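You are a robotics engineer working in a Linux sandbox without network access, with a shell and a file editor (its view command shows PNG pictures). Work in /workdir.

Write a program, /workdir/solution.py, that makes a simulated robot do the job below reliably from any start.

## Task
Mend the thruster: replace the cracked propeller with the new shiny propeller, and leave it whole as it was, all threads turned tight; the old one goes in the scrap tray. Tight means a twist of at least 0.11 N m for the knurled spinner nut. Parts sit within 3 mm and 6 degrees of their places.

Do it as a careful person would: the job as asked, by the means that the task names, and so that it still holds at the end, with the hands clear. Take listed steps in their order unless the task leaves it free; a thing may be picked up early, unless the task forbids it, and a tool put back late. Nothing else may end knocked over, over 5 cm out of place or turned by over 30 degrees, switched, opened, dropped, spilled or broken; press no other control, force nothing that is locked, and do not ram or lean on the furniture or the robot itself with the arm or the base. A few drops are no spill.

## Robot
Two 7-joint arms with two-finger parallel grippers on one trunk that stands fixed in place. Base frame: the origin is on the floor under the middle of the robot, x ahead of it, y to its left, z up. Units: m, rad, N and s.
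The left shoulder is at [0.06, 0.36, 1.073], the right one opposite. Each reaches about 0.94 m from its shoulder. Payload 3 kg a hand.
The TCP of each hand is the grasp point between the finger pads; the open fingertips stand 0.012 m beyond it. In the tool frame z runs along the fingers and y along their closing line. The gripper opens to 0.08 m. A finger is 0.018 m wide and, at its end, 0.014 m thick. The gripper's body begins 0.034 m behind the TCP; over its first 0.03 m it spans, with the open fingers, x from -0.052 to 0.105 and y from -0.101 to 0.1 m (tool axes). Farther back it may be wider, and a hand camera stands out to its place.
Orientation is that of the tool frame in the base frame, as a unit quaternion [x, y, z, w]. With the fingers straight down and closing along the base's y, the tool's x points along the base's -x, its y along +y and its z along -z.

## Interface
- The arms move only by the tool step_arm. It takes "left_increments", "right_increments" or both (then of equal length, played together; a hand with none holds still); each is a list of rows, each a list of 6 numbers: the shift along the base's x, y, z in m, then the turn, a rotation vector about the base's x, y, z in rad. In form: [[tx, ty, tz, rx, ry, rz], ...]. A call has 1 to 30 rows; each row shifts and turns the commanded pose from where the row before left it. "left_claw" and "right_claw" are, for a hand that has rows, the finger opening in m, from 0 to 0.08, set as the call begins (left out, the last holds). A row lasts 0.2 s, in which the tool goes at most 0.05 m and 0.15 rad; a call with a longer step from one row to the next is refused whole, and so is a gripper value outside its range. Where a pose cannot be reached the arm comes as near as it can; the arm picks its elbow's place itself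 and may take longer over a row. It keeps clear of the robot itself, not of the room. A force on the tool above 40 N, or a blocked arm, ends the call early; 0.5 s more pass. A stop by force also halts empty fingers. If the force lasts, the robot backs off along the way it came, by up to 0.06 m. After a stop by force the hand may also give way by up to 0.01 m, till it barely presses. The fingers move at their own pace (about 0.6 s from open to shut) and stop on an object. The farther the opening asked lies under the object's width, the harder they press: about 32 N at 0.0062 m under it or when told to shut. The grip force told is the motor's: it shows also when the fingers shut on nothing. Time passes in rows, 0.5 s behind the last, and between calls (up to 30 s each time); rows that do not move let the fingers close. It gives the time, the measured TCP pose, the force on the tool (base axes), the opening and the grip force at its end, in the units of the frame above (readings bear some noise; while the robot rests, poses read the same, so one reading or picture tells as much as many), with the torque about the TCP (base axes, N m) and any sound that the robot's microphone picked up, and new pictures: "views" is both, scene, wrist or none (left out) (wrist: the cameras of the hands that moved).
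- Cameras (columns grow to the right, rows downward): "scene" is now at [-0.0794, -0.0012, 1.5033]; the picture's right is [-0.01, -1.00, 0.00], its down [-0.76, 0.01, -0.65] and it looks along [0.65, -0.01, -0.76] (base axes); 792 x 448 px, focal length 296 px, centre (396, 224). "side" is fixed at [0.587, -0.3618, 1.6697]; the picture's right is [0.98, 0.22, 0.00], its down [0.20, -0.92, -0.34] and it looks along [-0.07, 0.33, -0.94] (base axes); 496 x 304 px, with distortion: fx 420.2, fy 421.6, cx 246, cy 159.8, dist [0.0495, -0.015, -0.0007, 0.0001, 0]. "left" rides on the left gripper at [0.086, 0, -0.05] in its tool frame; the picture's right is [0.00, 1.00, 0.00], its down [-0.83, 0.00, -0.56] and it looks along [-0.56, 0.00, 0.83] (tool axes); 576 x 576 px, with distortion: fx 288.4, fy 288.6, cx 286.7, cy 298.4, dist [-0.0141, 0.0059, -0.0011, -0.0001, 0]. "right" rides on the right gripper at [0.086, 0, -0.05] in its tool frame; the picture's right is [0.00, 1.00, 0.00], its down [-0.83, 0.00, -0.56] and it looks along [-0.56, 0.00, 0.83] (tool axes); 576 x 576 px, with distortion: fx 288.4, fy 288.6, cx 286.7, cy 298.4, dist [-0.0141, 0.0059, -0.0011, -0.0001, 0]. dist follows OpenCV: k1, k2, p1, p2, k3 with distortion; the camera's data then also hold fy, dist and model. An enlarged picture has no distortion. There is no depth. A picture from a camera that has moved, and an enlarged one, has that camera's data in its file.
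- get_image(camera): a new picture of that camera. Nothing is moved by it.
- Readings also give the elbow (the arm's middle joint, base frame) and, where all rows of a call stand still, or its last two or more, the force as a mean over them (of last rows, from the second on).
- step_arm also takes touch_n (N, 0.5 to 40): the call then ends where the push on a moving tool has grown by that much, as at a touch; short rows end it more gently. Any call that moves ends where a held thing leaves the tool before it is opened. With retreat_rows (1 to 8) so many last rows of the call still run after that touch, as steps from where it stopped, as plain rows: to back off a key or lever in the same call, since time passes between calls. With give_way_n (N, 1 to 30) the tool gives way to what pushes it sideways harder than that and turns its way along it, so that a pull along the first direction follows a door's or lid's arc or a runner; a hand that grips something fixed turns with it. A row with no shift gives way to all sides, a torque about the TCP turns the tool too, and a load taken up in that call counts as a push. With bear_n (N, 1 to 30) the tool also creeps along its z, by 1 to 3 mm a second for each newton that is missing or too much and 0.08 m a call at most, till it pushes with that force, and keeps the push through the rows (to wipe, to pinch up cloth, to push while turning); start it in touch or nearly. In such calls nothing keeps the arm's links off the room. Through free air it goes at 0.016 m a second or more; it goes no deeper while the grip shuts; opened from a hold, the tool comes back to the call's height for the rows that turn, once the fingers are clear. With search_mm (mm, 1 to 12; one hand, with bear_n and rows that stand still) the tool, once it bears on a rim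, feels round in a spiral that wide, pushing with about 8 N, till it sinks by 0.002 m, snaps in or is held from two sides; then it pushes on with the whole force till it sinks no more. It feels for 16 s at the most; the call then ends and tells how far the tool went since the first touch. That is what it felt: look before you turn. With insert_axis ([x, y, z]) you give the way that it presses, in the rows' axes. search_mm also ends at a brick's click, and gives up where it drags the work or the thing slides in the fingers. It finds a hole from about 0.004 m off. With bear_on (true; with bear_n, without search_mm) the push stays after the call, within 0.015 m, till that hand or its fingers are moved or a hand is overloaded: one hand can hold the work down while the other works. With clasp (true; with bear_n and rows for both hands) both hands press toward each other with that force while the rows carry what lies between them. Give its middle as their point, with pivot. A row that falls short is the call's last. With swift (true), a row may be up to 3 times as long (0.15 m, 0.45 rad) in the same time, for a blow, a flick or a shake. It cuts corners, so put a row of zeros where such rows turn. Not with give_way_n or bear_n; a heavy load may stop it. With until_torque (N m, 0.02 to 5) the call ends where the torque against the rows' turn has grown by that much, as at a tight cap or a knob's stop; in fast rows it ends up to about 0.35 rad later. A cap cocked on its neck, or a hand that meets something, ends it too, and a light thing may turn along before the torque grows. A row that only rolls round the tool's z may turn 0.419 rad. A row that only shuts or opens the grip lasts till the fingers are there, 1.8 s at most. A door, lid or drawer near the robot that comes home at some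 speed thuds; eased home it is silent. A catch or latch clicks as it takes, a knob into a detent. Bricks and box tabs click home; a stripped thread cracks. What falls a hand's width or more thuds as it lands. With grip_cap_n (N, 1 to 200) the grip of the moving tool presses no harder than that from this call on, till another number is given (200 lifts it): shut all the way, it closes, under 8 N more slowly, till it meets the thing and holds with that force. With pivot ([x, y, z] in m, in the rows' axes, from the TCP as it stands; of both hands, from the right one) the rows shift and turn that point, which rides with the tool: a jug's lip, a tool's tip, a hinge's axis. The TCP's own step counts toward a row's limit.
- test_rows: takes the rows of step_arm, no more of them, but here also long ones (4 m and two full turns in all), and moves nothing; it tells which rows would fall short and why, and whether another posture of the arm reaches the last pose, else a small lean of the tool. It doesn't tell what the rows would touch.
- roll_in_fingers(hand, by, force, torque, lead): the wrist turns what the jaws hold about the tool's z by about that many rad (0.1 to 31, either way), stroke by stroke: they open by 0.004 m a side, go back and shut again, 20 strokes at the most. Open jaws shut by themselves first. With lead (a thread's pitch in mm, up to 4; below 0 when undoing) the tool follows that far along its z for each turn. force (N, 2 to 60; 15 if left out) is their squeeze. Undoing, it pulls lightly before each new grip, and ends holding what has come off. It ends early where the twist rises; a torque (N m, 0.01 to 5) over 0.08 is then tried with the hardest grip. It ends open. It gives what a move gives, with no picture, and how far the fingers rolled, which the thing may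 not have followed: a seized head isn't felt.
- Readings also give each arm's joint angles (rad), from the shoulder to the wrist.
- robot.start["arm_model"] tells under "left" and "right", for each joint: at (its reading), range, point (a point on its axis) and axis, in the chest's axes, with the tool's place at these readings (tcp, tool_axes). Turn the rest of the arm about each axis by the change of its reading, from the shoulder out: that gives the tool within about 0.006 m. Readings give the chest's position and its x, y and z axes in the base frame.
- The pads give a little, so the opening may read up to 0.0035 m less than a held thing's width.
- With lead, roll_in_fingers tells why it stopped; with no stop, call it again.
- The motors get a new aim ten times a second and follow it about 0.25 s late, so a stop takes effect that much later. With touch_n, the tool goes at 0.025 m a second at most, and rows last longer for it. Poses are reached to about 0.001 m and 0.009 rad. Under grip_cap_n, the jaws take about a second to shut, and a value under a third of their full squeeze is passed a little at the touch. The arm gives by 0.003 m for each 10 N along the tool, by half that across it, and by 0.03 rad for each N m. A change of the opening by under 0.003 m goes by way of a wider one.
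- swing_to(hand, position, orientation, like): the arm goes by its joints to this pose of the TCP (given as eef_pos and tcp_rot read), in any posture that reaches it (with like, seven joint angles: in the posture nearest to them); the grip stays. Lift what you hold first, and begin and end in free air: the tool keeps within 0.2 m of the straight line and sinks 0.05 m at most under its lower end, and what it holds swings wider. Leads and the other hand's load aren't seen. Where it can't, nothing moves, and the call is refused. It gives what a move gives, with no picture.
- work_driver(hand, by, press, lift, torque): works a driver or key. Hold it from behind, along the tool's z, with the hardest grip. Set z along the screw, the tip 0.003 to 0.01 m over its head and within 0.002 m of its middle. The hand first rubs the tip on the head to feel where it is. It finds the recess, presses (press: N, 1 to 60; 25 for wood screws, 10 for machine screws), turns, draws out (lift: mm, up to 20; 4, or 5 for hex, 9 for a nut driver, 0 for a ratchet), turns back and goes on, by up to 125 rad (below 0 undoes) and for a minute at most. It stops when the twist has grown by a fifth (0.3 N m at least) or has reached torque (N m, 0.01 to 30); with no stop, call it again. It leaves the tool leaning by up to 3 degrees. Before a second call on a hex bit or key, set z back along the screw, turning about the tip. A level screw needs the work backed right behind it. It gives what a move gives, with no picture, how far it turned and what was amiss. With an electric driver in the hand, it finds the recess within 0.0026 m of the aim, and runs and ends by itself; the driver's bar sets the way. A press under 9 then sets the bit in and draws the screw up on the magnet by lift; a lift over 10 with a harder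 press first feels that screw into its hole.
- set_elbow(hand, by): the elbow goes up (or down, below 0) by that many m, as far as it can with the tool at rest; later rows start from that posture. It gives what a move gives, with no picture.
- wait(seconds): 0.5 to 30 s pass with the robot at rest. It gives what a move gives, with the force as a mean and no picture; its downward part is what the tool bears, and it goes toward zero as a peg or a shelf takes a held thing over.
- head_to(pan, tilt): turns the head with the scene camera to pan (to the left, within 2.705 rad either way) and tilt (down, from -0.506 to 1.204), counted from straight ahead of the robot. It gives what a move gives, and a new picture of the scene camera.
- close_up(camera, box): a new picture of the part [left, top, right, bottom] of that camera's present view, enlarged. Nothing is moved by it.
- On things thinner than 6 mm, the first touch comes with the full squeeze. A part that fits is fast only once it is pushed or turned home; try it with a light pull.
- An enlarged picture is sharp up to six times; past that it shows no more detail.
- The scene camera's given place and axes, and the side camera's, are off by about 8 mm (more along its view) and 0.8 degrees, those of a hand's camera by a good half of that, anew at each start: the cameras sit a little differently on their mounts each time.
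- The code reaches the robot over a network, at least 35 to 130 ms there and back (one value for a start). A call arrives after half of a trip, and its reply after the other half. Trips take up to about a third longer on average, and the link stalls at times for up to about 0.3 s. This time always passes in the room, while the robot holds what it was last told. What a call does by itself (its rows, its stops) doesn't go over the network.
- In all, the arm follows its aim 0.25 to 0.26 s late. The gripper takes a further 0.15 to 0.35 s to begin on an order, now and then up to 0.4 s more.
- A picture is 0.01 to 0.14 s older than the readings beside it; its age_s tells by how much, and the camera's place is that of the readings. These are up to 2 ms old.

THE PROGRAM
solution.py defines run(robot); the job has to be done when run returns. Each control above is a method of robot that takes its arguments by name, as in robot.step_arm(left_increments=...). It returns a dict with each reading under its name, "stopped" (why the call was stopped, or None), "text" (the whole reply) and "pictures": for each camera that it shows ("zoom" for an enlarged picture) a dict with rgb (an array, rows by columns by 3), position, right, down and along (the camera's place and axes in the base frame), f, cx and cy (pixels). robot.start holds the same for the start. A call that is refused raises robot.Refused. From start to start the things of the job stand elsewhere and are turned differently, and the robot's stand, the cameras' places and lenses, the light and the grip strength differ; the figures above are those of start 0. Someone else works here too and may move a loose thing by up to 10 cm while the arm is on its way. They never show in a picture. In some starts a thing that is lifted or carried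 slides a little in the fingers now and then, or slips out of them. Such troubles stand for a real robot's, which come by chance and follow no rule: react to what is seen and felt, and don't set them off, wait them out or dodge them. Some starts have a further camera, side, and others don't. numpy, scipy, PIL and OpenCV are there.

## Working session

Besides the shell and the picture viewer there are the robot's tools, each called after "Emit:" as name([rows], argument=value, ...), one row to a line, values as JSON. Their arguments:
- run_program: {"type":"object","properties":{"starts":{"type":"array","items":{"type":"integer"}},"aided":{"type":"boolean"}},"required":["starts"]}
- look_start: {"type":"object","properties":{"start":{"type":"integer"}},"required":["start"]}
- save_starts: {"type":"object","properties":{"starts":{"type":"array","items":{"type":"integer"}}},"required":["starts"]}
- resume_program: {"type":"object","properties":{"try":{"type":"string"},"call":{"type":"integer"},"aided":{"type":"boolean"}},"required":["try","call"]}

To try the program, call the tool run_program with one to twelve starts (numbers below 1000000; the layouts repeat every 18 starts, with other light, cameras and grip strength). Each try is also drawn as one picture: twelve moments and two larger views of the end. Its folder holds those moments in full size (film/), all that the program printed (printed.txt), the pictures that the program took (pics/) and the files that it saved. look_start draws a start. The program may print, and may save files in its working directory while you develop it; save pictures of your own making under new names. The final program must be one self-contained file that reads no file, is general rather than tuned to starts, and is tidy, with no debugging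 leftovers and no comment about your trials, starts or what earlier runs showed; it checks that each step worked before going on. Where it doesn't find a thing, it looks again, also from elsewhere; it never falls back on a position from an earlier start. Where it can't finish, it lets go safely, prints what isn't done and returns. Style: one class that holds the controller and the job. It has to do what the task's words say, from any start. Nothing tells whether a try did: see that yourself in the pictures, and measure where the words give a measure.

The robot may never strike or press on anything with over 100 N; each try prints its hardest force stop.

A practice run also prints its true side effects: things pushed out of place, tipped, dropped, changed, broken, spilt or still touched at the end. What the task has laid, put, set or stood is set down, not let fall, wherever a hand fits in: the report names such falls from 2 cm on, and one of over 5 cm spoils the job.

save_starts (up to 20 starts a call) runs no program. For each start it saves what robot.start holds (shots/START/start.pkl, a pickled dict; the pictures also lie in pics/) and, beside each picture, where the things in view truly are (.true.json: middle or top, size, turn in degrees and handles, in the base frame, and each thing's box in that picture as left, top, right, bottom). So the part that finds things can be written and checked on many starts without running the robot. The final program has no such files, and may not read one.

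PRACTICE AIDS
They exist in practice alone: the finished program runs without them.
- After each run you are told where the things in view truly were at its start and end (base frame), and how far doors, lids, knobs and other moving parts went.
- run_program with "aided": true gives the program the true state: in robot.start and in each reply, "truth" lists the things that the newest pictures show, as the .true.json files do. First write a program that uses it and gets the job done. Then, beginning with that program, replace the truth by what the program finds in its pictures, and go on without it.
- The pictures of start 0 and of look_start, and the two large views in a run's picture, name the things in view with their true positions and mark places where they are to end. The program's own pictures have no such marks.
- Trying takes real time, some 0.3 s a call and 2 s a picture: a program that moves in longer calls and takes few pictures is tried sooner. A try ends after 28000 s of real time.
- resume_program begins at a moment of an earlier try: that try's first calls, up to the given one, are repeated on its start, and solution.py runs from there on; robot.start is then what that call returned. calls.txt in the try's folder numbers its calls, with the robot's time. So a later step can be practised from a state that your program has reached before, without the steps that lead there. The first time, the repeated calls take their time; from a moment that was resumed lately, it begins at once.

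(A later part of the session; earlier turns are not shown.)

View /workdir/runs/047_start2047/film.png

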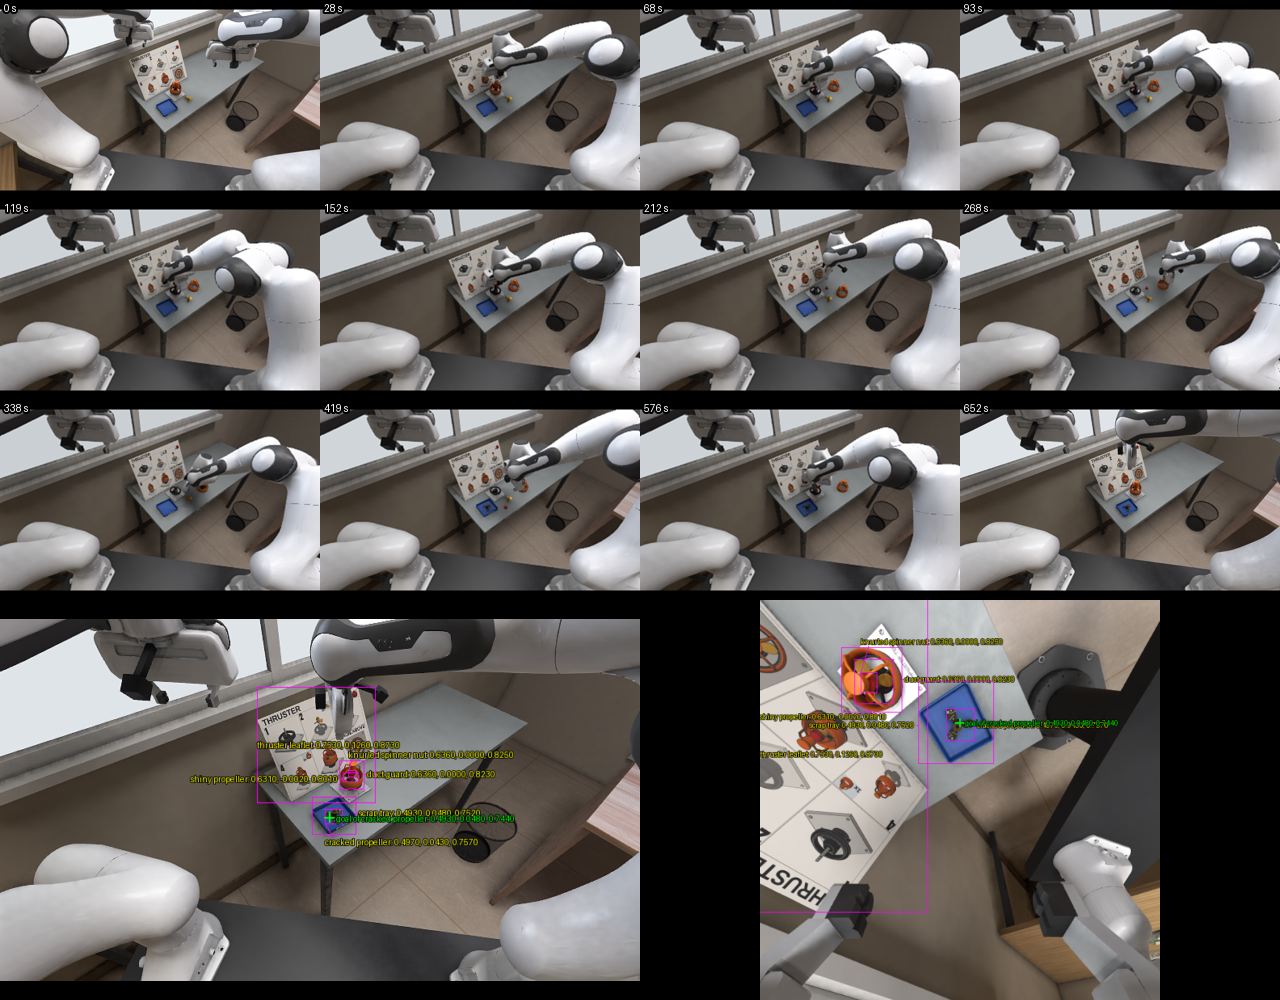

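View /workdir/runs/047_start2039/film.png

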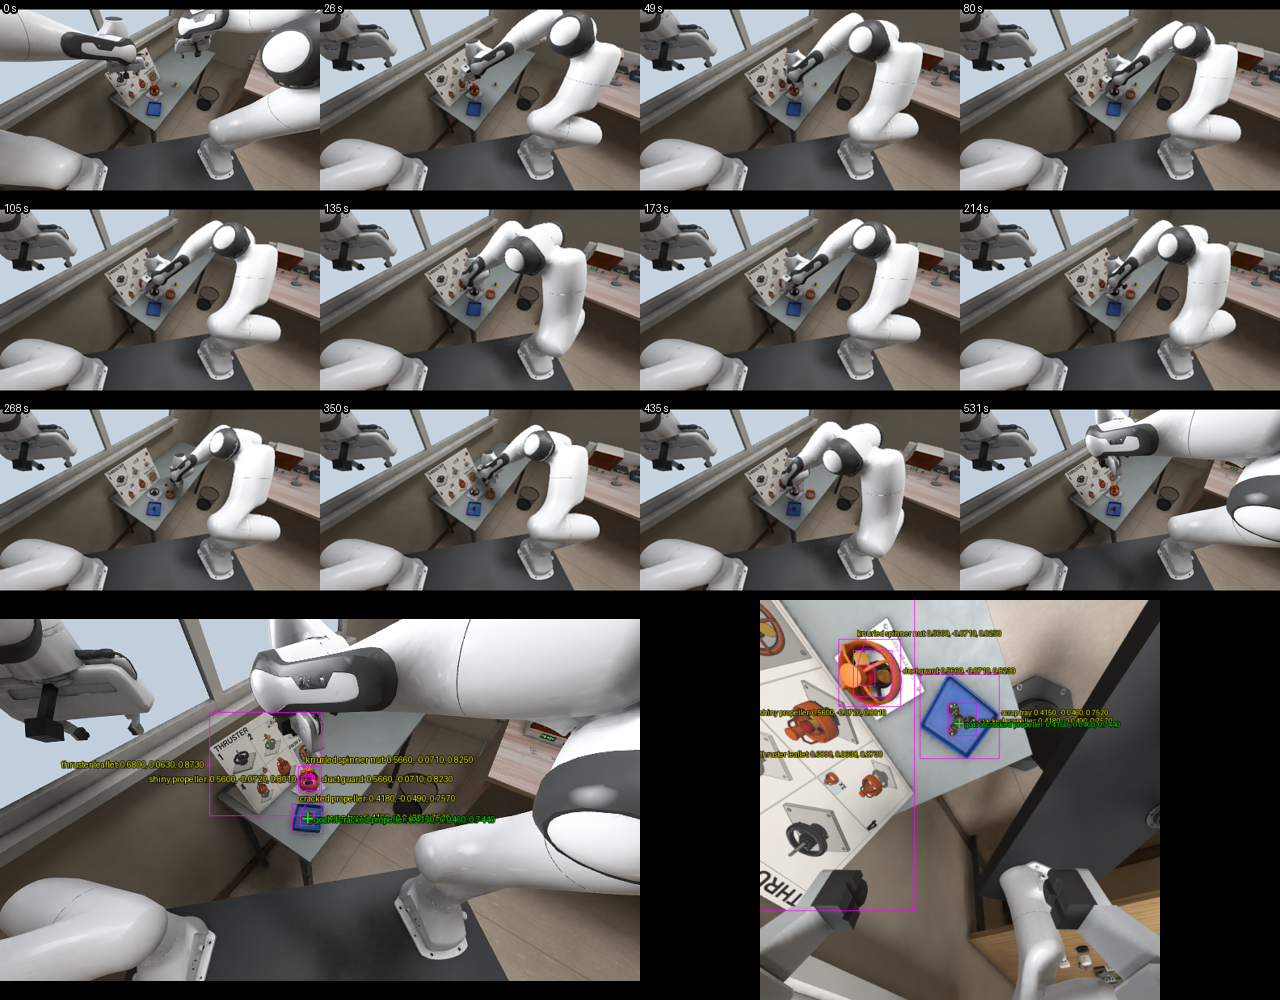

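```bash
cd /workdir && sed -n 451,900p solution.py
```

```text
    def outline(self, name, view, pose, mount=None):
        """Points of the part (in its own frame) on its outline in this view, and their outward normals."""
        filled = np.zeros(view["rgb"].shape[:2], np.float32)
        spacing = max(2.0, RADIUS[name] / 20 / self.pixel_size(view, pose[0]))
        points, normals = [], []
        for piece in self.shapes[name]:
            pixels = np.clip(self.project(view, piece @ pose[1].T + pose[0], mount), -3000, 3000)
            start = cv2.convexHull(pixels.astype(np.float32), returnPoints=False)[:, 0]
            cv2.fillConvexPoly(filled, np.round(pixels[start] * 16).astype(np.int32), 1.0, shift=4)
            end = np.roll(start, -1)
            sides = pixels[end] - pixels[start]
            lengths = np.hypot(*sides.T) + 1e-9
            run = np.r_[0, np.cumsum(lengths)]
            marks = np.arange(spacing / 2, run[-1], spacing)
            side = np.searchsorted(run, marks) - 1
            share = ((marks - run[side]) / lengths[side])[:, None]
            points.append(piece[start[side]] * (1 - share) + piece[end[side]] * share)
            normals.append(sides[side, ::-1] * [1, -1] / lengths[side, None])
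        points, normals = np.vstack(points), np.vstack(normals)
        placed = points @ pose[1].T + pose[0]
        beyond = self.project(view, placed, mount) + 2.5 * normals
        bare = self.sample(filled, beyond, outside=1.0) < 0.2
        if view["on_hand"]:
            bare &= ~self.behind_fingers(view, placed, beyond)
        return points[bare], normals[bare]

    def behind_fingers(self, view, points, pixels):
        position, axes, opening = view["tool"]
        finger = np.array([[x, opening / 2 + y, z] for x in (-0.01, 0.01)
                           for y, z in ((0, 0.013), (0.015, 0.013), (0, -0.04), (0.03, -0.04))])
        covered = sum(self.fill_hull(view["rgb"].shape[:2], self.project(view, finger * [1, side, 1] @ axes.T + position))
                      for side in (-1, 1))
        return (self.sample(covered, pixels) > 0.2) & ((points - position) @ axes[:, 0] < 0.009)

    def edge_pairs(self, name, view, pose, reach, mount=None):
        """Outline points, their normals and the nearest edges of the part's colour, and the share paired."""
        points, normals = self.outline(name, view, pose, mount)
        pixels = self.project(view, points @ pose[1].T + pose[0], mount)
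        span = np.clip(reach / self.pixel_size(view, pose[0]), 2, 150)
        steps = np.linspace(-span, span, 2 * int(min(span, 40)) + 1)
        level = self.sample(self.colour_mask(view, COLOURS[name]),
                            pixels[:, None] + normals[:, None] * steps[:, None], outside=np.nan) - 0.5
        leaving = (level[:, :-1] > 0) & (level[:, 1:] <= 0)
        row = np.flatnonzero(leaving.any(axis=1))
        at = np.where(leaving[row], abs(steps[:-1] + steps[1:]), np.inf).argmin(axis=1)
        offset = steps[at] + (steps[1] - steps[0]) * level[row, at] / (level[row, at] - level[row, at + 1])
        edges = pixels[row] + normals[row] * offset[:, None]
        return points[row], normals[row], edges, span, len(row) / max(len(points), 30)

    def fit(self, name, views, pose, spread, reach=0.008, calibrate=False):
        """Move a pose till its outlines lie on the edges in the views.

        spread says how far it may be off sideways, in height, in tilt and in yaw; a held part can
        only tilt about the line between the pads. Gives the share of the outlines that lies on
        edges, and the pose.
        """
        sideways, height, tilt, yaw = spread
        held = name == self.held
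        frame, pivot = (views[0]["tool"][1], GRIP_HEIGHT[name]) if held else (np.eye(3), HEIGHT[name] / 2)
        scale = np.r_[sideways, sideways, height, tilt * (not held), tilt, yaw * bool(SYMMETRY[name]),
                      np.repeat(MOUNT_SPREAD, 3) * calibrate, 0.7]

        def unpack(values):
            change = values * scale
            axes = self.rotation(frame @ change[3:6]) @ pose[1]
            position = pose[0] + frame @ change[:3] + (pose[1] - axes)[:, 2] * pivot
            return (position, axes), self.mount + change[6:12], change[12]

        def misfit(values, pairs):
            (position, axes), mount, blur = unpack(values)
            return np.concatenate([
                ((self.project(view, points @ axes.T + position, mount) - edges) * normals).sum(axis=1) + blur
                for view, (points, normals, edges, _, _) in zip(views, pairs)])

        values, free = np.zeros(13), np.eye(13)[scale > 0]
        for distance in np.geomspace(reach, 0.001, 9):
            current, mount, _ = unpack(values)
            pairs = [self.edge_pairs(name, view, current, distance, mount) for view in views]
            error = misfit(values, pairs)
            if len(error) < 10:
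                return 0.0, pose
            slopes = np.array([(misfit(values + 1e-4 * unit, pairs) - error) / 1e-4 for unit in free])
            spans = np.concatenate([np.full(len(pair[0]), pair[3]) for pair in pairs])
            weighted = slopes * 40 * len(views) / len(error) / (1 + (3 * error / spans) ** 2)
            values -= np.linalg.solve(weighted @ slopes.T + np.eye(len(free)), weighted @ error + free @ values) @ free
        found, self.mount, _ = unpack(values)
        slack = max(0.0007, RADIUS[name] / 36)
        return np.mean([self.edge_pairs(name, view, found, slack)[4] for view in views]), found

    def fit_upright(self, name, views, position, height_spread, tilt_spread=0.0):
        """The best fit of a standing part at any yaw."""
        yaws = np.arange(0, SYMMETRY[name] or 0.1, TURN / 12)
        return max((self.fit(name, views, (position, self.rotation(UP * yaw)),
                             (0.02, height_spread, tilt_spread, 0.4), reach=0.6 * RADIUS[name]) for yaw in yaws),
                   key=lambda result: result[0])

    def fit_tipped(self, name, views, place):
        """The best fit of a part that lies any way round; that is then tried finely rolled, and the other way up."""
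        def best(starts, roll_step):
            return max((self.fit(name, views, (position, axes @ self.rotation(UP * roll)),
                                 (0.02, 0.02, 0.5, 0.5), reach=0.6 * RADIUS[name])
                        for position, axes in starts for roll in np.arange(0, SYMMETRY[name] or 0.1, roll_step)),
                       key=lambda result: result[0])

        ways = [Rotation.from_euler("ZY", [heading, tilt]).as_matrix() for tilt in np.radians([0, 45, 90, 135, 180])
                for heading in np.arange(8 if 0 < tilt < 3 else 1) * TURN / 8]
        _, (foot, axes) = best([(place - axes[:, 2] * HEIGHT[name] * BULK, axes) for axes in ways], TURN / 8)
        flipped = [(foot + axes[:, 2] * HEIGHT[name] * share, axes * [1, -1, -1]) for share in (BULK, 2 * BULK)]
        return best([(foot, axes)] + flipped, TURN / 24)

    def sightings(self, name, views, heights):
        """Places at these heights over the table where all views show the part's colour, likeliest first."""
        layers = []
        for height in heights:
            plans = [self.sample(self.colour_mask(view, COLOURS[name]),
                                 self.project(view, self.cells + UP * (self.table + height))) for view in views]
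            core, round_it = (cv2.GaussianBlur(np.min(plans, axis=0), (0, 0), share * RADIUS[name] / MAP_CELL)
                              for share in (0.6, 1.8))
            layers.append(core - 1.5 * round_it)
            if self.table_top is not None and height > RADIUS[name] + 0.015:
                layers[-1] *= self.apart(self.cells, self.axis) < 0.07
        density = np.max(layers, axis=0) * ~self.under_leaflet()
        if self.table_top is not None:
            density *= self.fill_hull(density.shape, np.argwhere(self.table_top)[:, ::-1])
        peaks = (density == cv2.dilate(density, np.ones((7, 7)))) & (density > 0.06)
        places = self.cells[peaks] + UP * (self.table + np.array(heights)[np.argmax(layers, axis=0)[peaks], None])
        return places[np.argsort(-density[peaks])[:8]]

    def sight_upright(self, name, views, foot):
        """The best fit among all sightings of a part that stands this high over the table."""
        places = self.sightings(name, views, [foot + HEIGHT[name] * BULK])
        return max((self.fit_upright(name, views, self.upright(place, foot)[0], 0.02) for place in places),
                   key=lambda result: result[0], default=(0.0, None))

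    # ------------------------------------------------------------------ finding the work

    def centre_map(self, place):
        steps = np.arange(-MAP_REACH, MAP_REACH, MAP_CELL)
        self.cells = np.stack(np.meshgrid(steps, steps, [0.0], indexing="ij"), axis=-1)[:, :, 0] + place * FLAT

    def spot_work(self):
        """Find the tray in the head camera, the table's height from its size, and the parts round it."""
        mask = (self.colour_mask(self.scene, COLOURS["tray"]) > 0.5).astype(np.uint8)
        _, _, stats, centres = cv2.connectedComponentsWithStats(mask)
        for blob in 1 + np.argsort(-stats[1:, cv2.CC_STAT_AREA])[:3]:
            origin, (direction,) = self.rays(self.scene, centres[[blob]])
            slant = abs(direction[2]) / (direction @ self.scene["axes"][2]) ** 3
            place = origin + direction * self.scene["f"] * np.sqrt(0.014 * slant / stats[blob, cv2.CC_STAT_AREA])
            view = self.look(place, 0.12, scene=True)
            score, tray = self.fit_upright("tray", [view], place - UP * HEIGHT["tray"] / 2, 0.1)
            if score < GOOD_FIT:
                continue
            self.table = tray[0][2]
            self.centre_map(tray[0])
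            score, guard = self.sight_upright("guard", [self.look(tray[0], 0.3, scene=True)], SEAT["guard"])
            if score < GOOD_FIT - 0.2:
                continue
            self.axis, self.poses = guard[0] * FLAT, {"tray": tray, "guard": guard}
            self.centre_map(self.axis)
            score, new = self.sight_upright("new", [self.look(guard[0], 0.3, scene=True)], 0.0)
            if score > GOOD_FIT - 0.2:
                self.poses["new"] = new
            return True
        return False

    def park(self, hand):
        """Bring an arm in, high and out of the way."""
        self.use(hand)
        place = self.shoulder() * [1, 0.85, 1] + [0.27, 0, 0.18]
        self.move(place, 0.0, 0.0)

    def choose_arm(self):
        if not self.spot_work():
            self.park("left")
            self.park("right")
            for pan in (0.0, 0.7, -0.7, 1.4, -1.4):
                self.scene = self.as_view(self.robot.head_to(pan=pan, tilt=0.85)["pictures"]["scene"])
                if self.spot_work():
                    break
            else:
                raise RuntimeError("the thruster and the tray are not to be seen")
        places = np.array([pose[0] for pose in self.poses.values()])
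        near, far = sorted(("left", "right"), key=lambda hand: (self.apart(places, self.shoulder(hand)) ** 4).sum())
        self.park(far)
        self.use(near)

    def overview(self, aside=0.0):
        """Two wide pictures of the work from high up, a little apart."""
        yaw = self.heading(self.axis - self.shoulder()) + aside
        views = []
        for shift in (-0.06, 0.06):
            place = self.axis + self.rotation(UP * yaw) @ [-0.11, shift, 0]
            self.go_to_look(place, yaw, SURVEY_HEIGHT)
            views.append(self.look())
        self.eye["cast"] = views[0]["cast"]
        return views

    def map_leaflet(self, views):
        """The leaflet is the plane that most of the detail above the table lies on."""
        sift = cv2.SIFT_create(contrastThreshold=0.02)
        (keys_a, marks_a), (keys_b, marks_b) = (
            sift.detectAndCompute(cv2.cvtColor(view["rgb"], cv2.COLOR_RGB2GRAY), None) for view in views)
        matches = cv2.BFMatcher(cv2.NORM_L2, crossCheck=True).match(marks_a, marks_b)
        origin_a, rays_a = self.rays(views[0], np.array([keys_a[match.queryIdx].pt for match in matches]))
        origin_b, rays_b = self.rays(views[1], np.array([keys_b[match.trainIdx].pt for match in matches]))
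        across = np.cross(rays_a, rays_b)
        size = np.linalg.norm(across, axis=1) + 1e-9
        depth = (np.cross(origin_b - origin_a, rays_b) * across).sum(axis=1) / size ** 2
        points = origin_a + rays_a * depth[:, None]
        points = points[(abs(across @ (origin_b - origin_a)) / size < 0.003)
                        & (abs(points[:, 2] - self.table - 0.18) < 0.16)
                        & (abs(self.apart(points, self.axis) - 0.23) < 0.17)]
        if len(points) < 15:
            return
        trios = points[np.random.default_rng(0).integers(len(points), size=(3, 400))]
        normals = np.cross(trios[1] - trios[0], trios[2] - trios[0])
        near = abs(((points[:, None] - trios[0]) * normals).sum(axis=2)) < 0.005 * np.linalg.norm(normals, axis=1)
        points = points[near[:, near.sum(axis=0).argmax()]]
        if len(points) < 15:
            return
        centre = points.mean(axis=0)
        normal = np.linalg.svd(points - centre, full_matrices=False)[2][2]
        along = np.cross(UP, normal) / np.linalg.norm(normal[:2])
        rise = np.cross(normal, along)
        offsets = (points - centre) @ along
        self.leaflet = np.array([centre + along * offset + rise * (height - centre[2]) / rise[2]
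                                 for offset in np.arange(offsets.min() - 0.04, offsets.max() + 0.045, 0.012)
                                 for height in np.arange(self.table, points[:, 2].max() + 0.04, 0.01)])

    def map_table(self, views):
        """Mark the cells that have the colour that prevails round the thruster."""
        ring = (abs(self.apart(self.cells, self.axis) - 0.11) < 0.03) & ~self.under_leaflet()
        top = np.zeros(ring.shape, bool)
        for view in views:
            pixels = self.project(view, self.cells + UP * self.table)
            red, green, blue = (np.log(4 + self.sample(channel, pixels))
                                for channel in cv2.split(cv2.GaussianBlur(view["rgb"].astype(np.float32), (0, 0), 1.2)))
            colour = np.stack([(red - green) / 0.08, (blue - green) / 0.08, green / 0.7], axis=-1)
            hidden = self.fill_hull(view["rgb"].shape[:2], self.project(view, self.leaflet))
            top |= ((np.linalg.norm(colour - np.median(colour[ring], axis=0), axis=-1) < 1)
                    & (self.sample(hidden, pixels) < 0.5))
        _, labels = cv2.connectedComponents(cv2.morphologyEx(top.astype(np.uint8), cv2.MORPH_OPEN, np.ones((3, 3))))
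        self.table_top = labels == np.bincount(labels[ring & top]).argmax()

    def feel_knob(self, force):
        """Height of the guard's knob, touched with shut fingers."""
        top = self.axis + UP * (self.table + SEAT["guard"] + HEIGHT["guard"] + FINGERTIP)
        self.travel(self.axis, height=TRAVEL_HEIGHT + 0.015, opening=0.0)
        self.set_fingers(0.0)
        if not self.move(top - UP * 0.018, pace=0.004, touch_n=force):
            raise RuntimeError("the guard's knob is not where it was seen")
        height = self.tool()[0][2] - FINGERTIP
        self.back_off(0.02)
        return height

    def calibrate(self, views, guard):
        """Find the hand camera's true mount and the guard's pose, with which all views agree."""
        sight = guard[0] - views[0]["origin"]
        guesses = [sight * share for share in (0, -0.03, 0.03, -0.06, 0.06)]
        trials = []
        for guess in guesses + list(0.008 * np.vstack([np.eye(3), -np.eye(3)])):
            self.mount, pose = np.zeros(6), (guard[0] + guess, guard[1])
            for reach in (0.02, 0.005):
                score, pose = self.fit("guard", views, pose, (0.01, 0.01, 0, 0.2), reach, calibrate=True)
            trials.append((score, pose, self.mount))
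            if score > GOOD_FIT + 0.2:
                break
        score, pose, self.mount = max(trials, key=lambda trial: trial[0])
        if score < GOOD_FIT:
            raise RuntimeError("the pictures of the guard do not agree")
        return pose

    def survey(self):
        """Find the thruster and all round it, and calibrate the hand camera on the guard."""
        self.choose_arm()
        for aside in (0.0, 0.7, -0.7):
            far = self.overview(aside)
            score, guard = self.sight_upright("guard", far, SEAT["guard"])
            if score > GOOD_FIT - 0.15:
                break
        else:
            raise RuntimeError("the hand camera does not find the guard")
        self.poses = {"guard": guard}
        self.axis, self.table = guard[0] * FLAT, guard[0][2] - SEAT["guard"]
        self.map_leaflet(far)

        near = []
        low, high = self.yaw_range(self.axis)
        for yaw in sorted(np.linspace(low + 0.1, high - 0.1, 4), reverse=self.yaw > (low + high) / 2):
            self.go_to_look(self.axis, yaw, TRAVEL_HEIGHT + 0.025)
            near.append(self.look_at("guard", guard, 0.015))
        guard = self.calibrate(far + near, guard)
        self.poses["guard"], self.axis, self.table = guard, guard[0] * FLAT, guard[0][2] - SEAT["guard"]

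        self.table = self.feel_knob(3) - HEIGHT["guard"] - SEAT["guard"]
        guard = self.axis + UP * (self.table + SEAT["guard"]), guard[1]
        _, guard = self.fit("guard", far + near, guard, (0.005, 0, 0, 0.1), calibrate=True)
        self.poses["guard"], self.axis = guard, guard[0] * FLAT
        self.first_yaw["guard"] = self.heading(guard[1][:, 0])
        for name in ("old", "nut"):
            self.poses[name] = self.upright(self.axis, SEAT[name])
        self.map_leaflet(far)
        self.map_table(far)
        for name in ("tray", "new"):
            score, pose = self.sight_upright(name, far, 0.0)
            if score > GOOD_FIT:
                self.poses[name] = pose
            else:
                self.find(name)

    def inspect(self, name, place):
        """Look at one place from two sides; how well the part is seen there, and its pose."""
        outward = (place - self.shoulder()) * FLAT
        stand = place * FLAT - outward * max(0.0, 1 - (UPRIGHT_REACH - 0.02) / np.linalg.norm(outward))
        low, high = self.yaw_range(stand)
        first = np.clip(self.yaw, low, high) if self.apart(stand, place) < 0.01 else self.heading(outward) - 0.6
        views = []
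        for yaw in (first, first + (1.2 if first < (low + high) / 2 else -1.2)):
            self.go_to_look(stand, yaw, max(TRAVEL_HEIGHT, place[2] - self.table + 1.6 * HEIGHT[name]))
            views.append(self.look(place, RADIUS[name] + HEIGHT[name] / 2 + 0.012))
        score, pose = self.fit_upright(name, views, place - UP * HEIGHT[name] * BULK, 0.01, 0.15)
        if name != "tray" and (score < 0.9 or abs(pose[0][2] - self.table) > 0.003):
            tipped_score, tipped = self.fit_tipped(name, views, place)
            if name == "nut" and tipped_score > GOOD_FIT:   # from above, its outline is the same either way up
                views.append(self.look_across(name, tipped))
                score, pose = self.fit_tipped(name, views, self.bulk(name, tipped))
            elif tipped_score > score + 0.03:
                score, pose = tipped_score, tipped
        if self.tilt(pose) < 0.06 and abs(pose[0][2] - self.table) < 0.0025:
            pose = self.upright(pose[0], 0.0, self.heading(pose[1][:, 0]))
        if name in ("old", "new") and self.is_other_propeller(name, views, pose):
            score = 0.0
        return score, pose

    def look_across(self, name, pose):
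        """A slanting view across a part's axis, from a side where nothing hides it."""
        place, obstacles, options = self.bulk(name, pose), self.obstacles(name), []
        for yaw in np.arange(-TURN, TURN, TURN / 24):
            ahead = self.rotation(UP * yaw)[:, 0]
            hidden = max(0.0, 0.04 - self.apart(obstacles, place - 0.04 * ahead).min())
            stand = self.upright(place - 0.1 * ahead, TRAVEL_HEIGHT)[0]
            options.append((3 * abs(ahead @ pose[1][:, 2]) + 60 * hidden, stand, yaw, 0.0, 0.08))
        _, *hand_pose = self.best_hand_pose(options, name)
        if hand_pose:
            self.go_to_look(*hand_pose[:2])
        return self.look_at(name, pose)

    def is_other_propeller(self, name, views, pose):
        """The cracked one has green marks on its blades; where these face down, its place has to tell."""
        if self.tilt(pose) > 1.0:
            return self.apart(pose[0], self.poses["new" if name == "old" else "old"][0]) < 0.02
        blades = np.array([piece.mean(axis=0) + 0.7 * (piece - piece.mean(axis=0))
                           for piece in self.shapes[name][1:]]) @ pose[1].T + pose[0]
        marks = np.mean([self.sample(self.colour_mask(view, [VERDIGRIS]), self.project(view, blades)) for view in views])
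        return (marks > 0.02) != (name == "old")

    def without_others(self, name, view):
        """The view with the other loose parts painted black, since their colours are partly alike."""
        rgb = view["rgb"].copy()
        for other in self.loose_parts(name):
            position, axes = self.poses[other]
            for piece in self.shapes[other]:
                covered = self.fill_hull(rgb.shape[:2], self.project(view, piece @ axes.T + position))
                rgb[cv2.dilate(covered, np.ones((5, 5))) > 0] = 0
        return dict(view, rgb=rgb, masks={})

    def unlikely(self, name, place):
        """Ranks sightings: far from where the part was, or at another part, they are looked at later."""
        far = name in self.poses and self.apart(place, self.poses[name][0]) > 0.15
        return far + 2 * any(self.apart(place, pose[0]) < RADIUS[other]
                             for other, pose in self.poses.items() if other not in (name, "tray"))

    def find(self, name):
        """The pose of a loose part: where it was last, else wherever a search shows it."""
        score, pose, enough = 0.0, None, GOOD_FIT + 0.15
        if name in self.poses:
            score, pose = self.inspect(name, self.bulk(name, self.poses[name]))
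            if np.linalg.norm(pose[0] - self.poses[name][0]) < 0.005:
                enough = GOOD_FIT
        for aside in (0.0, 0.9, -0.9, 0.0):
            if score > enough:
                break
            views = [self.without_others(name, view) for view in self.overview(aside)]
            places = self.sightings(name, views, np.arange(0.01, 0.1, 0.01))
            for place in sorted(places, key=lambda place: self.unlikely(name, place))[:3]:
                if score <= enough:
                    score, pose = max((score, pose), self.inspect(name, place), key=lambda result: result[0])
            enough = max(enough - 0.15, GOOD_FIT - 0.15)
        if score <= enough:
            raise RuntimeError(f"the {LABEL[name]} is nowhere to be seen")
        return self.remember(name, pose)

    def remember(self, name, pose):
        """Note a part's pose: of those that look alike, the one that is least turned from its last."""
        if name in self.poses and SYMMETRY[name]:
            alike = [pose[1] @ self.rotation(UP * turn) for turn in np.arange(0, TURN - 0.1, SYMMETRY[name])]
            pose = pose[0], max(alike, key=lambda axes: np.trace(axes.T @ self.poses[name][1]))
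        self.poses[name] = pose
        return pose

    def notice_moves(self, *ignored):
        """Look whether someone has moved another loose part to near the hand."""
        view, moved = self.look(), False
        for name in self.loose_parts(*ignored) + ["tray"]:
            last = self.poses[name][0]
            for place in self.sightings(name, [view], [HEIGHT[name] * BULK]):
                if self.apart(place, self.aim) < 0.17 and 0.015 < self.apart(place, last) < 0.15:
                    score, pose = self.fit_upright(name, [view], self.upright(place, 0.0)[0], 0.0)
                    if score > GOOD_FIT:
                        if self.apart(pose[0], last) > 0.01:
                            self.remember(name, pose)
                            moved = True
                        break
        return moved

    # ------------------------------------------------------------------ handling parts

    def grip_place(self, point, axes):
        """Where the TCP goes to take this point between the pads, the fingertips off the table."""
        position = point - PAD_DEPTH * axes[:, 2]
        tips = position[2] + FINGERTIP * axes[2, 2] - 0.009 * abs(axes[2, 0])
        return position + axes[:, 2] * max(0.0, self.table + 0.0015 - tips) / axes[2, 2]

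    @staticmethod
    def grip_point(name, pose):
        return pose[0] + pose[1][:, 2] * GRIP_HEIGHT[name]

    def proper_grips(self, name, pose):
        """Grips across the part's axis; the more askew to it, and the deeper in its blades, the dearer."""
        axis, points = pose[1][:, 2], self.points(name, pose)
        yaws = np.arange(-TURN, TURN, TURN / 36)
        if np.sin(self.tilt(pose)) > 0.15:
            yaws = self.heading(axis) + np.add.outer(np.arange(-3, 4) * TURN / 2, [-0.3, -0.15, 0, 0.15, 0.3]).ravel()
        for yaw in yaws:
            for lean in LEANS:
                axes = self.attitude(yaw, lean)
                position = self.grip_place(self.grip_point(name, pose), axes)
                x, y, z = ((points - position) @ axes).T
                fouling = np.min([0.009 - abs(x), abs(y) - GRIP_WIDTH[name] / 2 - 0.001, FINGERTIP - z], axis=0).max()
                askew = np.arccos(np.clip(-axes[:, 2] @ axis, -1, 1))
                cost = 10 * askew + 10 * abs(axes[:, 1] @ axis) + 400 * max(0.0, fouling)
                if cost < ROUGH - 3:
                    yield cost, position, yaw, lean, GRIP_WIDTH[name] + SLACK

    @staticmethod
    def in_line_with_pads(points, position, axes):
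        """Where along the closing line the pads would meet these points."""
        x, y, z = ((points - position) @ axes).T
        return y[(abs(x) < 0.0105) & (z < FINGERTIP + 0.0015)]
```

```bash
cd /workdir && sed -n 901,1311p solution.py
```

```text
    def rough_grips(self, name, pose):
        """Grips any way across the part, good enough to lift it out of a tight place; none takes the tray along."""
        points, rim = self.points(name, pose), self.points("tray", self.poses["tray"])
        centre = self.grip_point(name, pose) if name == "guard" else self.bulk(name, pose)
        for yaw in np.arange(-TURN, TURN, TURN / 36):
            for lean in LEANS[1::2]:
                axes = self.attitude(yaw, lean)
                for higher in (0.0, 0.004):
                    position = self.grip_place(centre + UP * higher, axes)
                    across = self.in_line_with_pads(points, position, axes)
                    if len(across) == 0 or np.ptp(across) > 0.07:
                        continue
                    position, opening = position + axes[:, 1] * (across.max() + across.min()) / 2, np.ptp(across) + 0.01
                    if all(abs(self.in_line_with_pads(rim, position, axes)) > opening / 2):
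                        yield ROUGH + 100 * np.ptp(across) + 2 * abs(lean) + 300 * higher, position, yaw, lean, opening

    def grips(self, name, pose):
        """All grips on the part but those that have been tried in vain."""
        return [grip for grip in (*self.proper_grips(name, pose), *self.rough_grips(name, pose))
                if not any(self.apart(pose[0], place) < 0.004 and abs(grip[2] - yaw) < 0.35
                           and (grip[0] < ROUGH) == proper for place, yaw, proper in self.failed_grips)]

    def approach(self, name, position, yaw, lean, opening):
        """Bring the open fingers round the part; False if things are no longer where they were seen."""
        axes = self.attitude(yaw, lean)
        above = position - STAND_OFF * axes[:, 2]
        self.travel(above, yaw, lean, max(TRAVEL_HEIGHT, above[2] - self.table), opening)
        if self.notice_moves(name):
            return False
        for stage in (STAND_OFF, 0.0):
            target, pose = position - stage * axes[:, 2], self.poses[name]
            if self.move(target, pace=0.005, touch_n=6) and np.linalg.norm(self.aim - target) > 0.003:
                raise RuntimeError(f"the hand met something beside the {LABEL[name]}")
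            self.pause(1.0)
            if not self.on_thruster(name, pose):
                score, seen = self.fit(name, [self.look_at(name, pose)], pose, (0.005, 0, 0, 0.1), 0.005)
                if score < (0.25 if stage else 0.1) or score > GOOD_FIT and self.apart(seen[0], pose[0]) > 0.005:
                    return False
                if score > GOOD_FIT:
                    self.poses[name], position = seen, position + (seen[0] - pose[0]) * FLAT
        self.move(position, yaw, lean)
        self.settle()
        return True

    def loose_parts(self, *without):
        return [name for name, pose in self.poses.items()
                if name not in ("old", "tray", self.held, *without) and not self.on_thruster(name, pose)]

    def in_the_way(self, name, grips, cost):
        """A loose part nearby without which there would be a much better grip, or None."""
        near = [other for other in self.loose_parts(name) if self.apart(self.poses[other][0], self.poses[name][0]) < 0.16]
        if near and self.best_hand_pose(grips, name, *near)[0] + 3 < cost:
            return min(near, key=lambda other: self.best_hand_pose(grips, name, other)[0])
        return None

    def pick(self, name, shifts=2):
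        """Grip a part wherever it is, moving at most so many others out of the way; tells if the grip is proper."""
        for _ in range(6):
            pose = self.poses[name] if self.on_thruster(name, self.poses[name]) else self.find(name)
            grips = self.grips(name, pose)
            cost, *hand_pose = self.best_hand_pose(grips, name)
            other = shifts and self.in_the_way(name, grips, cost)
            if other:
                shifts -= 1
                self.pick(other, shifts=0)
                self.set_aside()
                continue
            if not hand_pose:
                cost, *hand_pose = self.best_hand_pose(grips, name, clearance=CLEARANCE / 10)
            if not hand_pose:
                raise RuntimeError(f"there is no room for the hand at the {LABEL[name]}")
            self.failed_grips.append((pose[0], hand_pose[1], cost < ROUGH))
            if self.approach(name, *hand_pose):
                self.grasp(name, rough=cost > ROUGH)
                self.note_grip(self.poses[name], squared=cost < ROUGH)
                self.failed_grips.clear()
                return cost < ROUGH
            self.back_off()
            self.pause(2.0)
        raise RuntimeError(f"the {LABEL[name]} does not stay put")

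    def note_grip(self, pose, squared=True):
        """Note the held part's pose in the tool frame; in a proper grip the pads have centred and squared it."""
        position, axes = self.tool()
        grip, turned = (self.grip_point(self.held, pose) - position) @ axes, axes.T @ pose[1]
        if squared:
            axis = turned[:, 2] * [1, 0, 1] / np.linalg.norm(turned[::2, 2])
            grip, turned = grip * [1, 0, 1], self.rotation(np.cross(turned[:, 2], axis)) @ turned
        self.in_hand = grip - turned[:, 2] * GRIP_HEIGHT[self.held], turned

    def held_pose(self):
        position, axes = self.tool()
        return position + axes @ self.in_hand[0], axes @ self.in_hand[1]

    def check_grip(self):
        """Look how the held part sits now, since it may have slid; of a small change only a sinking counts."""
        self.pause(0.5)
        name, (position, axes) = self.held, self.held_pose()
        views = [self.look_at(name, (position, axes))]
        score, seen = max((self.fit(name, views, (position - UP * slide, axes), (0.0001, 0.004, 0.03, 0.1))
                           for slide in (0.0, 0.007)), key=lambda result: result[0])
        if score > GOOD_FIT:
            change = axes.T @ seen[1]
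            if np.linalg.norm(seen[0] - position) < 0.003 and change[2, 2] > np.cos(0.06):
                sunk = max(0.0, position[2] - seen[0][2])
                seen = position - UP * sunk, axes @ self.rotation(UP * self.heading(change[:, 0]))
            self.note_grip(seen, squared=abs(self.in_hand[1][1, 2]) < 0.01)
        return self.held_pose()

    def hang(self, lean):
        """How far the held part reaches under the TCP at this lean."""
        axes = self.attitude(0.0, lean)
        return -self.points(self.held, (axes @ self.in_hand[0], axes @ self.in_hand[1]))[:, 2].min()

    def plan_placing(self, place, height, yaw=None):
        """Hand pose that stands the held part there as upright as it can, turned to yaw if one is given.

        A part that will still lie is turned so that the hand can come at its top end.
        """
        name, (offset, held_axes) = self.held, self.in_hand
        turns, unturned = np.arange(-36, 37) * TURN / 36, self.yaw
        if yaw is not None:
            turns, unturned = np.arange(-6, 7) * SYMMETRY[name], yaw - self.heading(FINGERS_DOWN @ held_axes[:, 0])
        level = np.arctan2(-held_axes[0, 2], -held_axes[2, 2])
        level = level if abs(level) > 0.04 else 0.0
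        leans = np.r_[np.clip(level, LEANS[0], LEANS[-1]), LEANS]
        heights = [self.table + height + self.hang(lean) for lean in leans]
        obstacles, options, opening = self.obstacles(), [], self.held_width + SLACK
        for turn in turns:
            hand_yaw, cost = unturned + turn, 0.4 * (name == "guard") * abs(self.wrap(turn))
            if abs(level) > 0.9:
                again, toward = self.upright(place, 0.03)[0], hand_yaw + (level < 0) * TURN / 2
                cost += min(3.0, *(self.strain(again, toward - whole, -0.8, opening, obstacles) for whole in (0, TURN)))
            for lean, tcp_height in zip(leans, heights):
                position = (place - self.attitude(hand_yaw, lean) @ offset) * FLAT + UP * tcp_height
                options.append((cost + 10 * abs(lean - level), position, hand_yaw, lean, opening))
        best = self.best_hand_pose(options)
        if best[0] == np.inf:
            raise RuntimeError(f"there is no room to put the {LABEL[name]} in place")
        return best[1:4]

    def carry(self, place, height, yaw=None):
        """Take the held part over everything to above this place; gives the hand pose that sets it there."""
        position, hand_yaw, lean = self.plan_placing(place, height, yaw)
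        obstacles = self.obstacles()
        way = np.linspace(self.aim, position, 12)[:, None]
        hang = max(self.hang(between) for between in np.linspace(self.lean, lean, 5))
        below = obstacles[self.apart(obstacles, way).min(axis=0) < max(hang, RADIUS[self.held]) + 0.012]
        top = below[:, 2].max(initial=self.table) - self.table
        self.travel(position, hand_yaw, lean, top + hang + 0.014)
        self.check_grip()
        return self.plan_placing(place, height, yaw)

    def set_down(self, place, height=0.0):
        """Carry the held part there, lower it till it touches and let go."""
        name = self.held
        position, yaw, lean = self.carry(place, height)
        if self.notice_moves():
            raise RuntimeError(f"things have been moved round the place for the {LABEL[name]}")
        self.go(position * FLAT + UP * self.aim[2], yaw, lean)
        self.move(position - UP * 0.025, pace=0.005, touch_n=3)
        if abs(self.aim[2] - position[2]) > 0.003:
            lowest = self.points(name, self.check_grip())[:, 2].min()
            if lowest > self.table + height + 0.01:
                self.table_top &= self.apart(self.cells, place) > 0.03
                raise RuntimeError(f"the {LABEL[name]} did not come down on its place")
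        self.poses[name] = self.held_pose()
        self.release()
        self.back_off()

    def set_aside(self):
        self.set_down(self.free_spot(self.held))

    def fetch(self, name):
        """Take a part in hand along its axis; one that has tipped or is hard to get at is first stood elsewhere."""
        for _ in range(7):
            if self.pick(name) and self.in_hand[1][2, 2] < -np.cos(0.08):
                return
            self.set_aside()
        raise RuntimeError(f"the {LABEL[name]} cannot be stood upright")

    def hold_over_shaft(self, name, height, yaw=None):
        """Hold the part straight above the shaft; gives the TCP's position with the part at this height."""
        position, hand_yaw, lean = self.carry(self.axis, height, yaw)
        if abs(lean) > 0.12:
            raise RuntimeError(f"the {LABEL[name]} has tilted in the fingers")
        self.go(position * FLAT + UP * self.aim[2], hand_yaw, lean)
        self.settle()
        return position

    def thread_on(self, name, height, yaw=None):
        """Lower the held part over the shaft's tip till it rests at this height."""
        for _ in range(3):
            position = self.hold_over_shaft(name, height, yaw)
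            over_tip = position + UP * (SHAFT_TIP - height)
            self.go(over_tip + UP * 0.004, pace=0.01)
            self.settle()
            self.move(position - UP * 0.004, pace=0.003, touch_n=5)
            if self.aim[2] > position[2] + 0.002:
                self.step([np.zeros(6)] * 3, bear_n=8, search_mm=4)
                self.take_pose_as_aim()
            pose = self.check_grip()
            if pose[0][2] < self.table + height + 0.002:
                return
            self.go(over_tip + UP * 0.01, pace=0.01)
        raise RuntimeError(f"the {LABEL[name]} does not go onto the shaft")

    # ------------------------------------------------------------------ the nut

    def regrip_nut(self, yaw, height):
        """Take a fresh grip on the nut, whose foot is so high over the table."""
        self.held = None
        self.set_fingers(GRIP_WIDTH["nut"] + SLACK)
        self.poses["nut"] = self.upright(self.axis, height)
        position = self.grip_place(self.grip_point("nut", self.poses["nut"]), FINGERS_DOWN)
        if np.linalg.norm(position - self.aim) > 0.004 or self.lean:
            self.move(position, lean=0.0, pace=0.01, touch_n=8)
        self.move(position, yaw, turn=0.4)
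        self.settle()
        self.grasp("nut")
        self.note_grip(self.poses["nut"])
        self.feel_axis()

    def feel_axis(self):
        """Shut on the nut, the fingers are centred on the shaft along their closing line."""
        position, axes = self.tool()
        closing = axes[:, 1] * FLAT
        self.axis = self.axis + 0.6 * closing * ((position + PAD_DEPTH * axes[:, 2] - self.axis) @ closing)

    def turn_nut(self, yaw, turn=0.3, **options):
        """Turn the gripped nut, following its thread; gives the stop and the height that it gained."""
        start = self.yaw
        stopped = self.move(self.aim + UP * THREAD_PITCH * (yaw - start) / TURN, yaw, turn=turn, **options)
        self.feel_axis()
        return stopped, THREAD_PITCH * (self.yaw - start) / TURN

    def pull_nut(self):
        """Put a light pull on the gripped nut and leave it on; tells whether that lifted it off the shaft."""
        start = self.tool()[0][2]
        for _ in range(10):
            self.move(self.aim + UP * 0.0008)
            if self.read("contact_force")[2] < -LIGHT_PULL:
                break
        return self.tool()[0][2] > start + SHAFT_TIP - SEAT["nut"] - THREAD_LENGTH

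    def unscrew_nut(self):
        """Undo the nut stroke by stroke; the last ones go under a pull, which takes it out of its thread."""
        low, high = self.yaw_range(self.axis)
        height = max(SEAT["nut"], self.poses["nut"][0][2] - self.table)
        self.travel(self.axis, opening=GRIP_WIDTH["nut"] + SLACK)
        for stroke in range(16):
            self.regrip_nut(low + 0.1 * (stroke % 2), height)
            near_end = height > SEAT["nut"] + THREAD_LENGTH - 1.5 * THREAD_PITCH
            if near_end and self.pull_nut():
                return
            _, gained = self.turn_nut(high)
            height = min(height + gained, SEAT["nut"] + THREAD_LENGTH)
            if near_end and self.pull_nut():
                return
        raise RuntimeError("the nut does not come off")

    def screw_nut(self, height):
        """Run the nut down from this height over the table and tighten it."""
        low, high = self.yaw_range(self.axis)
        for _ in range(14):
            self.regrip_nut(high, height)
            stopped, gained = self.turn_nut(low, until_torque=0.1)
            height += gained
            if stopped or height < SEAT["nut"]:
                height = max(self.nut_height(), SEAT["nut"])
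                if height < SEAT["nut"] + 0.0015 and self.tighten_nut(high):
                    return
        raise RuntimeError("the nut does not run down its thread")

    def nut_height(self):
        """How high over the table the nut's foot is seen on the shaft."""
        self.release()
        self.pause(0.5)
        pose = self.poses["nut"]
        score, seen = self.fit("nut", [self.look_at("nut", pose)], pose, (0.0002, 0.004, 0, 0))
        if score < GOOD_FIT - 0.1:
            self.poses["nut"] = self.upright(self.axis, 0.0)
            raise RuntimeError("the nut is not on the shaft")
        return seen[0][2] - self.table

    def tighten_nut(self, yaw):
        """Turn on by small steps till the twist is felt over several of them."""
        self.regrip_nut(yaw, SEAT["nut"])
        twists = []
        for _ in range(36):
            self.turn_nut(self.yaw - 0.06)
            twists.append(self.read("moment")[2])
            if sum(twists[-5:]) / 5 > FIRM_TWIST:
                return True
        return np.mean(twists[-16:]) > TIGHT_TWIST

    # ------------------------------------------------------------------ the job

    def take_off(self, name):
        """Take a part off the thruster and stand it on the table."""
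        if not self.on_thruster(name, self.poses[name]):
            self.find(name)
        if name == "nut" and self.on_thruster(name, self.poses[name]):
            self.unscrew_nut()
        else:
            self.pick(name)
        self.set_aside()

    def scrap_old_propeller(self):
        self.find("tray")
        if "new" not in self.first_yaw:
            self.travel(self.axis)
            self.pause(0.5)
            views = [self.look_at("old", self.poses["old"])]
            _, pose = max((self.fit("old", views, self.upright(self.axis, SEAT["old"], yaw), (0.0003, 0, 0, 0.3))
                           for yaw in np.arange(6) * TURN / 18), key=lambda result: result[0])
            self.poses["old"], self.first_yaw["new"] = pose, self.heading(pose[1][:, 0])
        self.pick("old")
        self.set_down(self.poses["tray"][0], TRAY_FLOOR)
        if not self.is_scrapped():
            raise RuntimeError("the cracked propeller is not in the tray")

    def is_scrapped(self):
        tray, old = self.find("tray"), self.find("old")
        offset = (self.bulk("old", old) - tray[0]) @ tray[1]
        return abs(offset[:2]).max() < 0.025 and self.points("old", old)[:, 2].min() < self.table + 0.01

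    def fit_new_propeller(self):
        self.fetch("new")
        self.thread_on("new", SEAT["new"], self.first_yaw["new"])
        off = self.heading(self.held_pose()[1][:, 0]) - self.first_yaw["new"]
        self.move(yaw=self.yaw - self.wrap(off, SYMMETRY["new"]))
        self.poses["new"] = self.held_pose()
        self.release()
        self.back_off()

    def refit_nut(self):
        if not self.on_thruster("nut", self.poses["nut"]):
            self.fetch("nut")
            self.thread_on("nut", SEAT["nut"] + THREAD_LENGTH)
            self.poses["nut"] = self.upright(self.axis, SEAT["nut"] + THREAD_LENGTH)
        self.screw_nut(self.poses["nut"][0][2] - self.table)
        self.poses["nut"] = self.upright(self.axis, SEAT["nut"])
        self.release()
        self.back_off()

    def refit_guard(self):
        self.fetch("guard")
        position = self.hold_over_shaft("guard", SEAT["guard"], self.first_yaw["guard"])
        self.move(position - UP * 0.008, pace=0.004, touch_n=10)
        pose = self.check_grip()
        if pose[0][2] > self.table + SEAT["guard"] + 0.004:
            raise RuntimeError("the guard does not go onto its seat")
        self.poses["guard"] = pose
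        self.release()
        self.back_off()
        if abs(self.feel_knob(12) - HEIGHT["guard"] - SEAT["guard"] - self.table) > 0.001:
            raise RuntimeError("the guard is not home")

    def let_go(self):
        """Stand whatever is held on the table, or else lower it where it is, and take the hand back."""
        for last_resort in (False, False, True):
            if self.held and not self.on_thruster(self.held, self.held_pose()):
                try:
                    if last_resort:
                        self.move(self.aim * FLAT + UP * self.table, pace=0.005, touch_n=3)
                    else:
                        self.set_aside()
                except self.troubles as trouble:
                    print(f"Trouble while letting go: {trouble}")
        if self.held:
            self.poses[self.held] = self.held_pose()
            self.release()
        self.back_off()

    def attempt(self, step):
        """Do a step; after a trouble, free the hand and take the step up again from how things now lie."""
        for _ in range(8):
            try:
                step()
                return True
            except self.troubles as trouble:
                print(f"Trouble: {trouble}")
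                if self.axis is None:
                    return False
                self.let_go()
        return False

    def run(self):
        steps = [
            ("find the thruster", self.survey),
            ("take off the guard", lambda: self.take_off("guard")),
            ("take off the nut", lambda: self.take_off("nut")),
            ("put the cracked propeller in the scrap tray", self.scrap_old_propeller),
            ("fit the new propeller", self.fit_new_propeller),
            ("screw the nut on tight", self.refit_nut),
            ("snap the guard back on", self.refit_guard),
            ("leave the cracked propeller in the tray", lambda: self.is_scrapped() or self.scrap_old_propeller()),
        ]
        for index, (_, step) in enumerate(steps):
            if not self.attempt(step):
                print("Not done: " + "; ".join(words for words, _ in steps[index:]))
                break
        else:
            print("The thruster is mended.")
        if self.axis is not None:
            self.move(self.aim * FLAT + UP * (self.table + SURVEY_HEIGHT), opening=0.08)


def run(robot):
    ThrusterRepair(robot).run()
```

```bash
cd /workdir && cmp main.py solution.py && cp main.py tmp/main_v047.py; ls runs/047_start2036; for d in runs/047_*; do echo "$d: $(tr '\n' '|' < $d/printed.txt)"; done; head -c 1200 runs/047_start2036/calls.txt; echo; grep -il -E "thud|crack|strip" runs/047_*/calls.txt
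```

```text
calls.txt
film
film.png
pics
printed.txt
solution.py
runs/047_start2036: The thruster is mended.|
runs/047_start2037: The thruster is mended.|
runs/047_start2038: The thruster is mended.|
runs/047_start2039: Trouble: the new propeller slipped out of the fingers|The thruster is mended.|
runs/047_start2040: The thruster is mended.|
runs/047_start2041: The thruster is mended.|
runs/047_start2042: The thruster is mended.|
runs/047_start2043: The thruster is mended.|
runs/047_start2044: The thruster is mended.|
runs/047_start2045: The thruster is mended.|
runs/047_start2046: The thruster is mended.|
runs/047_start2047: Trouble: the nut slipped out of the fingers|The thruster is mended.|
1 0.1 s close_up
2 0.2 s close_up
3 0.6 s close_up
4 2.9 s step_arm
5 5.2 s step_arm
6 6.2 s wait
7 6.2 s close_up
8 7.8 s step_arm
9 8.8 s wait
10 8.8 s close_up
11 12.9 s step_arm
12 13.9 s wait
13 14.0 s close_up
14 17.0 s step_arm
15 18.0 s wait
16 18.1 s close_up
17 21.6 s step_arm
18 22.6 s wait
19 22.7 s close_up
20 25.6 s step_arm
21 26.6 s wait
22 26.7 s close_up
23 28.5 s step_arm
24 29.2 s step_arm
25 31.4 s step_arm
26 32.4 s step_arm
27 36.0 s step_arm
28 36.0 s close_up
29 36.8 s step_arm
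30 38.4 s wait
31 40.3 s step_arm
32 41.8 s wait
33 42.6 s step_arm
34 43.3 s step_arm
35 44.5 s step_arm
36 45.8 s step_arm
37 47.3 s step_arm
38 48.4 s wait
39 48.4 s close_up
40 48.6 s close_up
41 49.4 s step_arm
42 54.9 s step_arm
43 56.1 s step_arm
44 57.0 s step_arm
45 58.0 s step_arm
46 59.8 s step_arm
47 60.6 s step_arm
48 63.6 s step_arm
49 65.8 s step_arm
50 66.9 s step_arm
51 71.0 s step_arm
52 72.1 s step_arm
53 75.0 s step_arm
54 75.8 s step_arm
55 76.5 s step_arm
56 77.3 s step_arm
57 78.0 s step_arm
58 79.2 s step_arm
59 82.9 s step_arm
60 84.0 s step_arm
61 87.2 s step_arm
62 88.1 s step_arm
63 89.3 s step_arm
64 93.3 s step_arm
65 94.4 s step_arm
66 97.4 s step_arm
6
```

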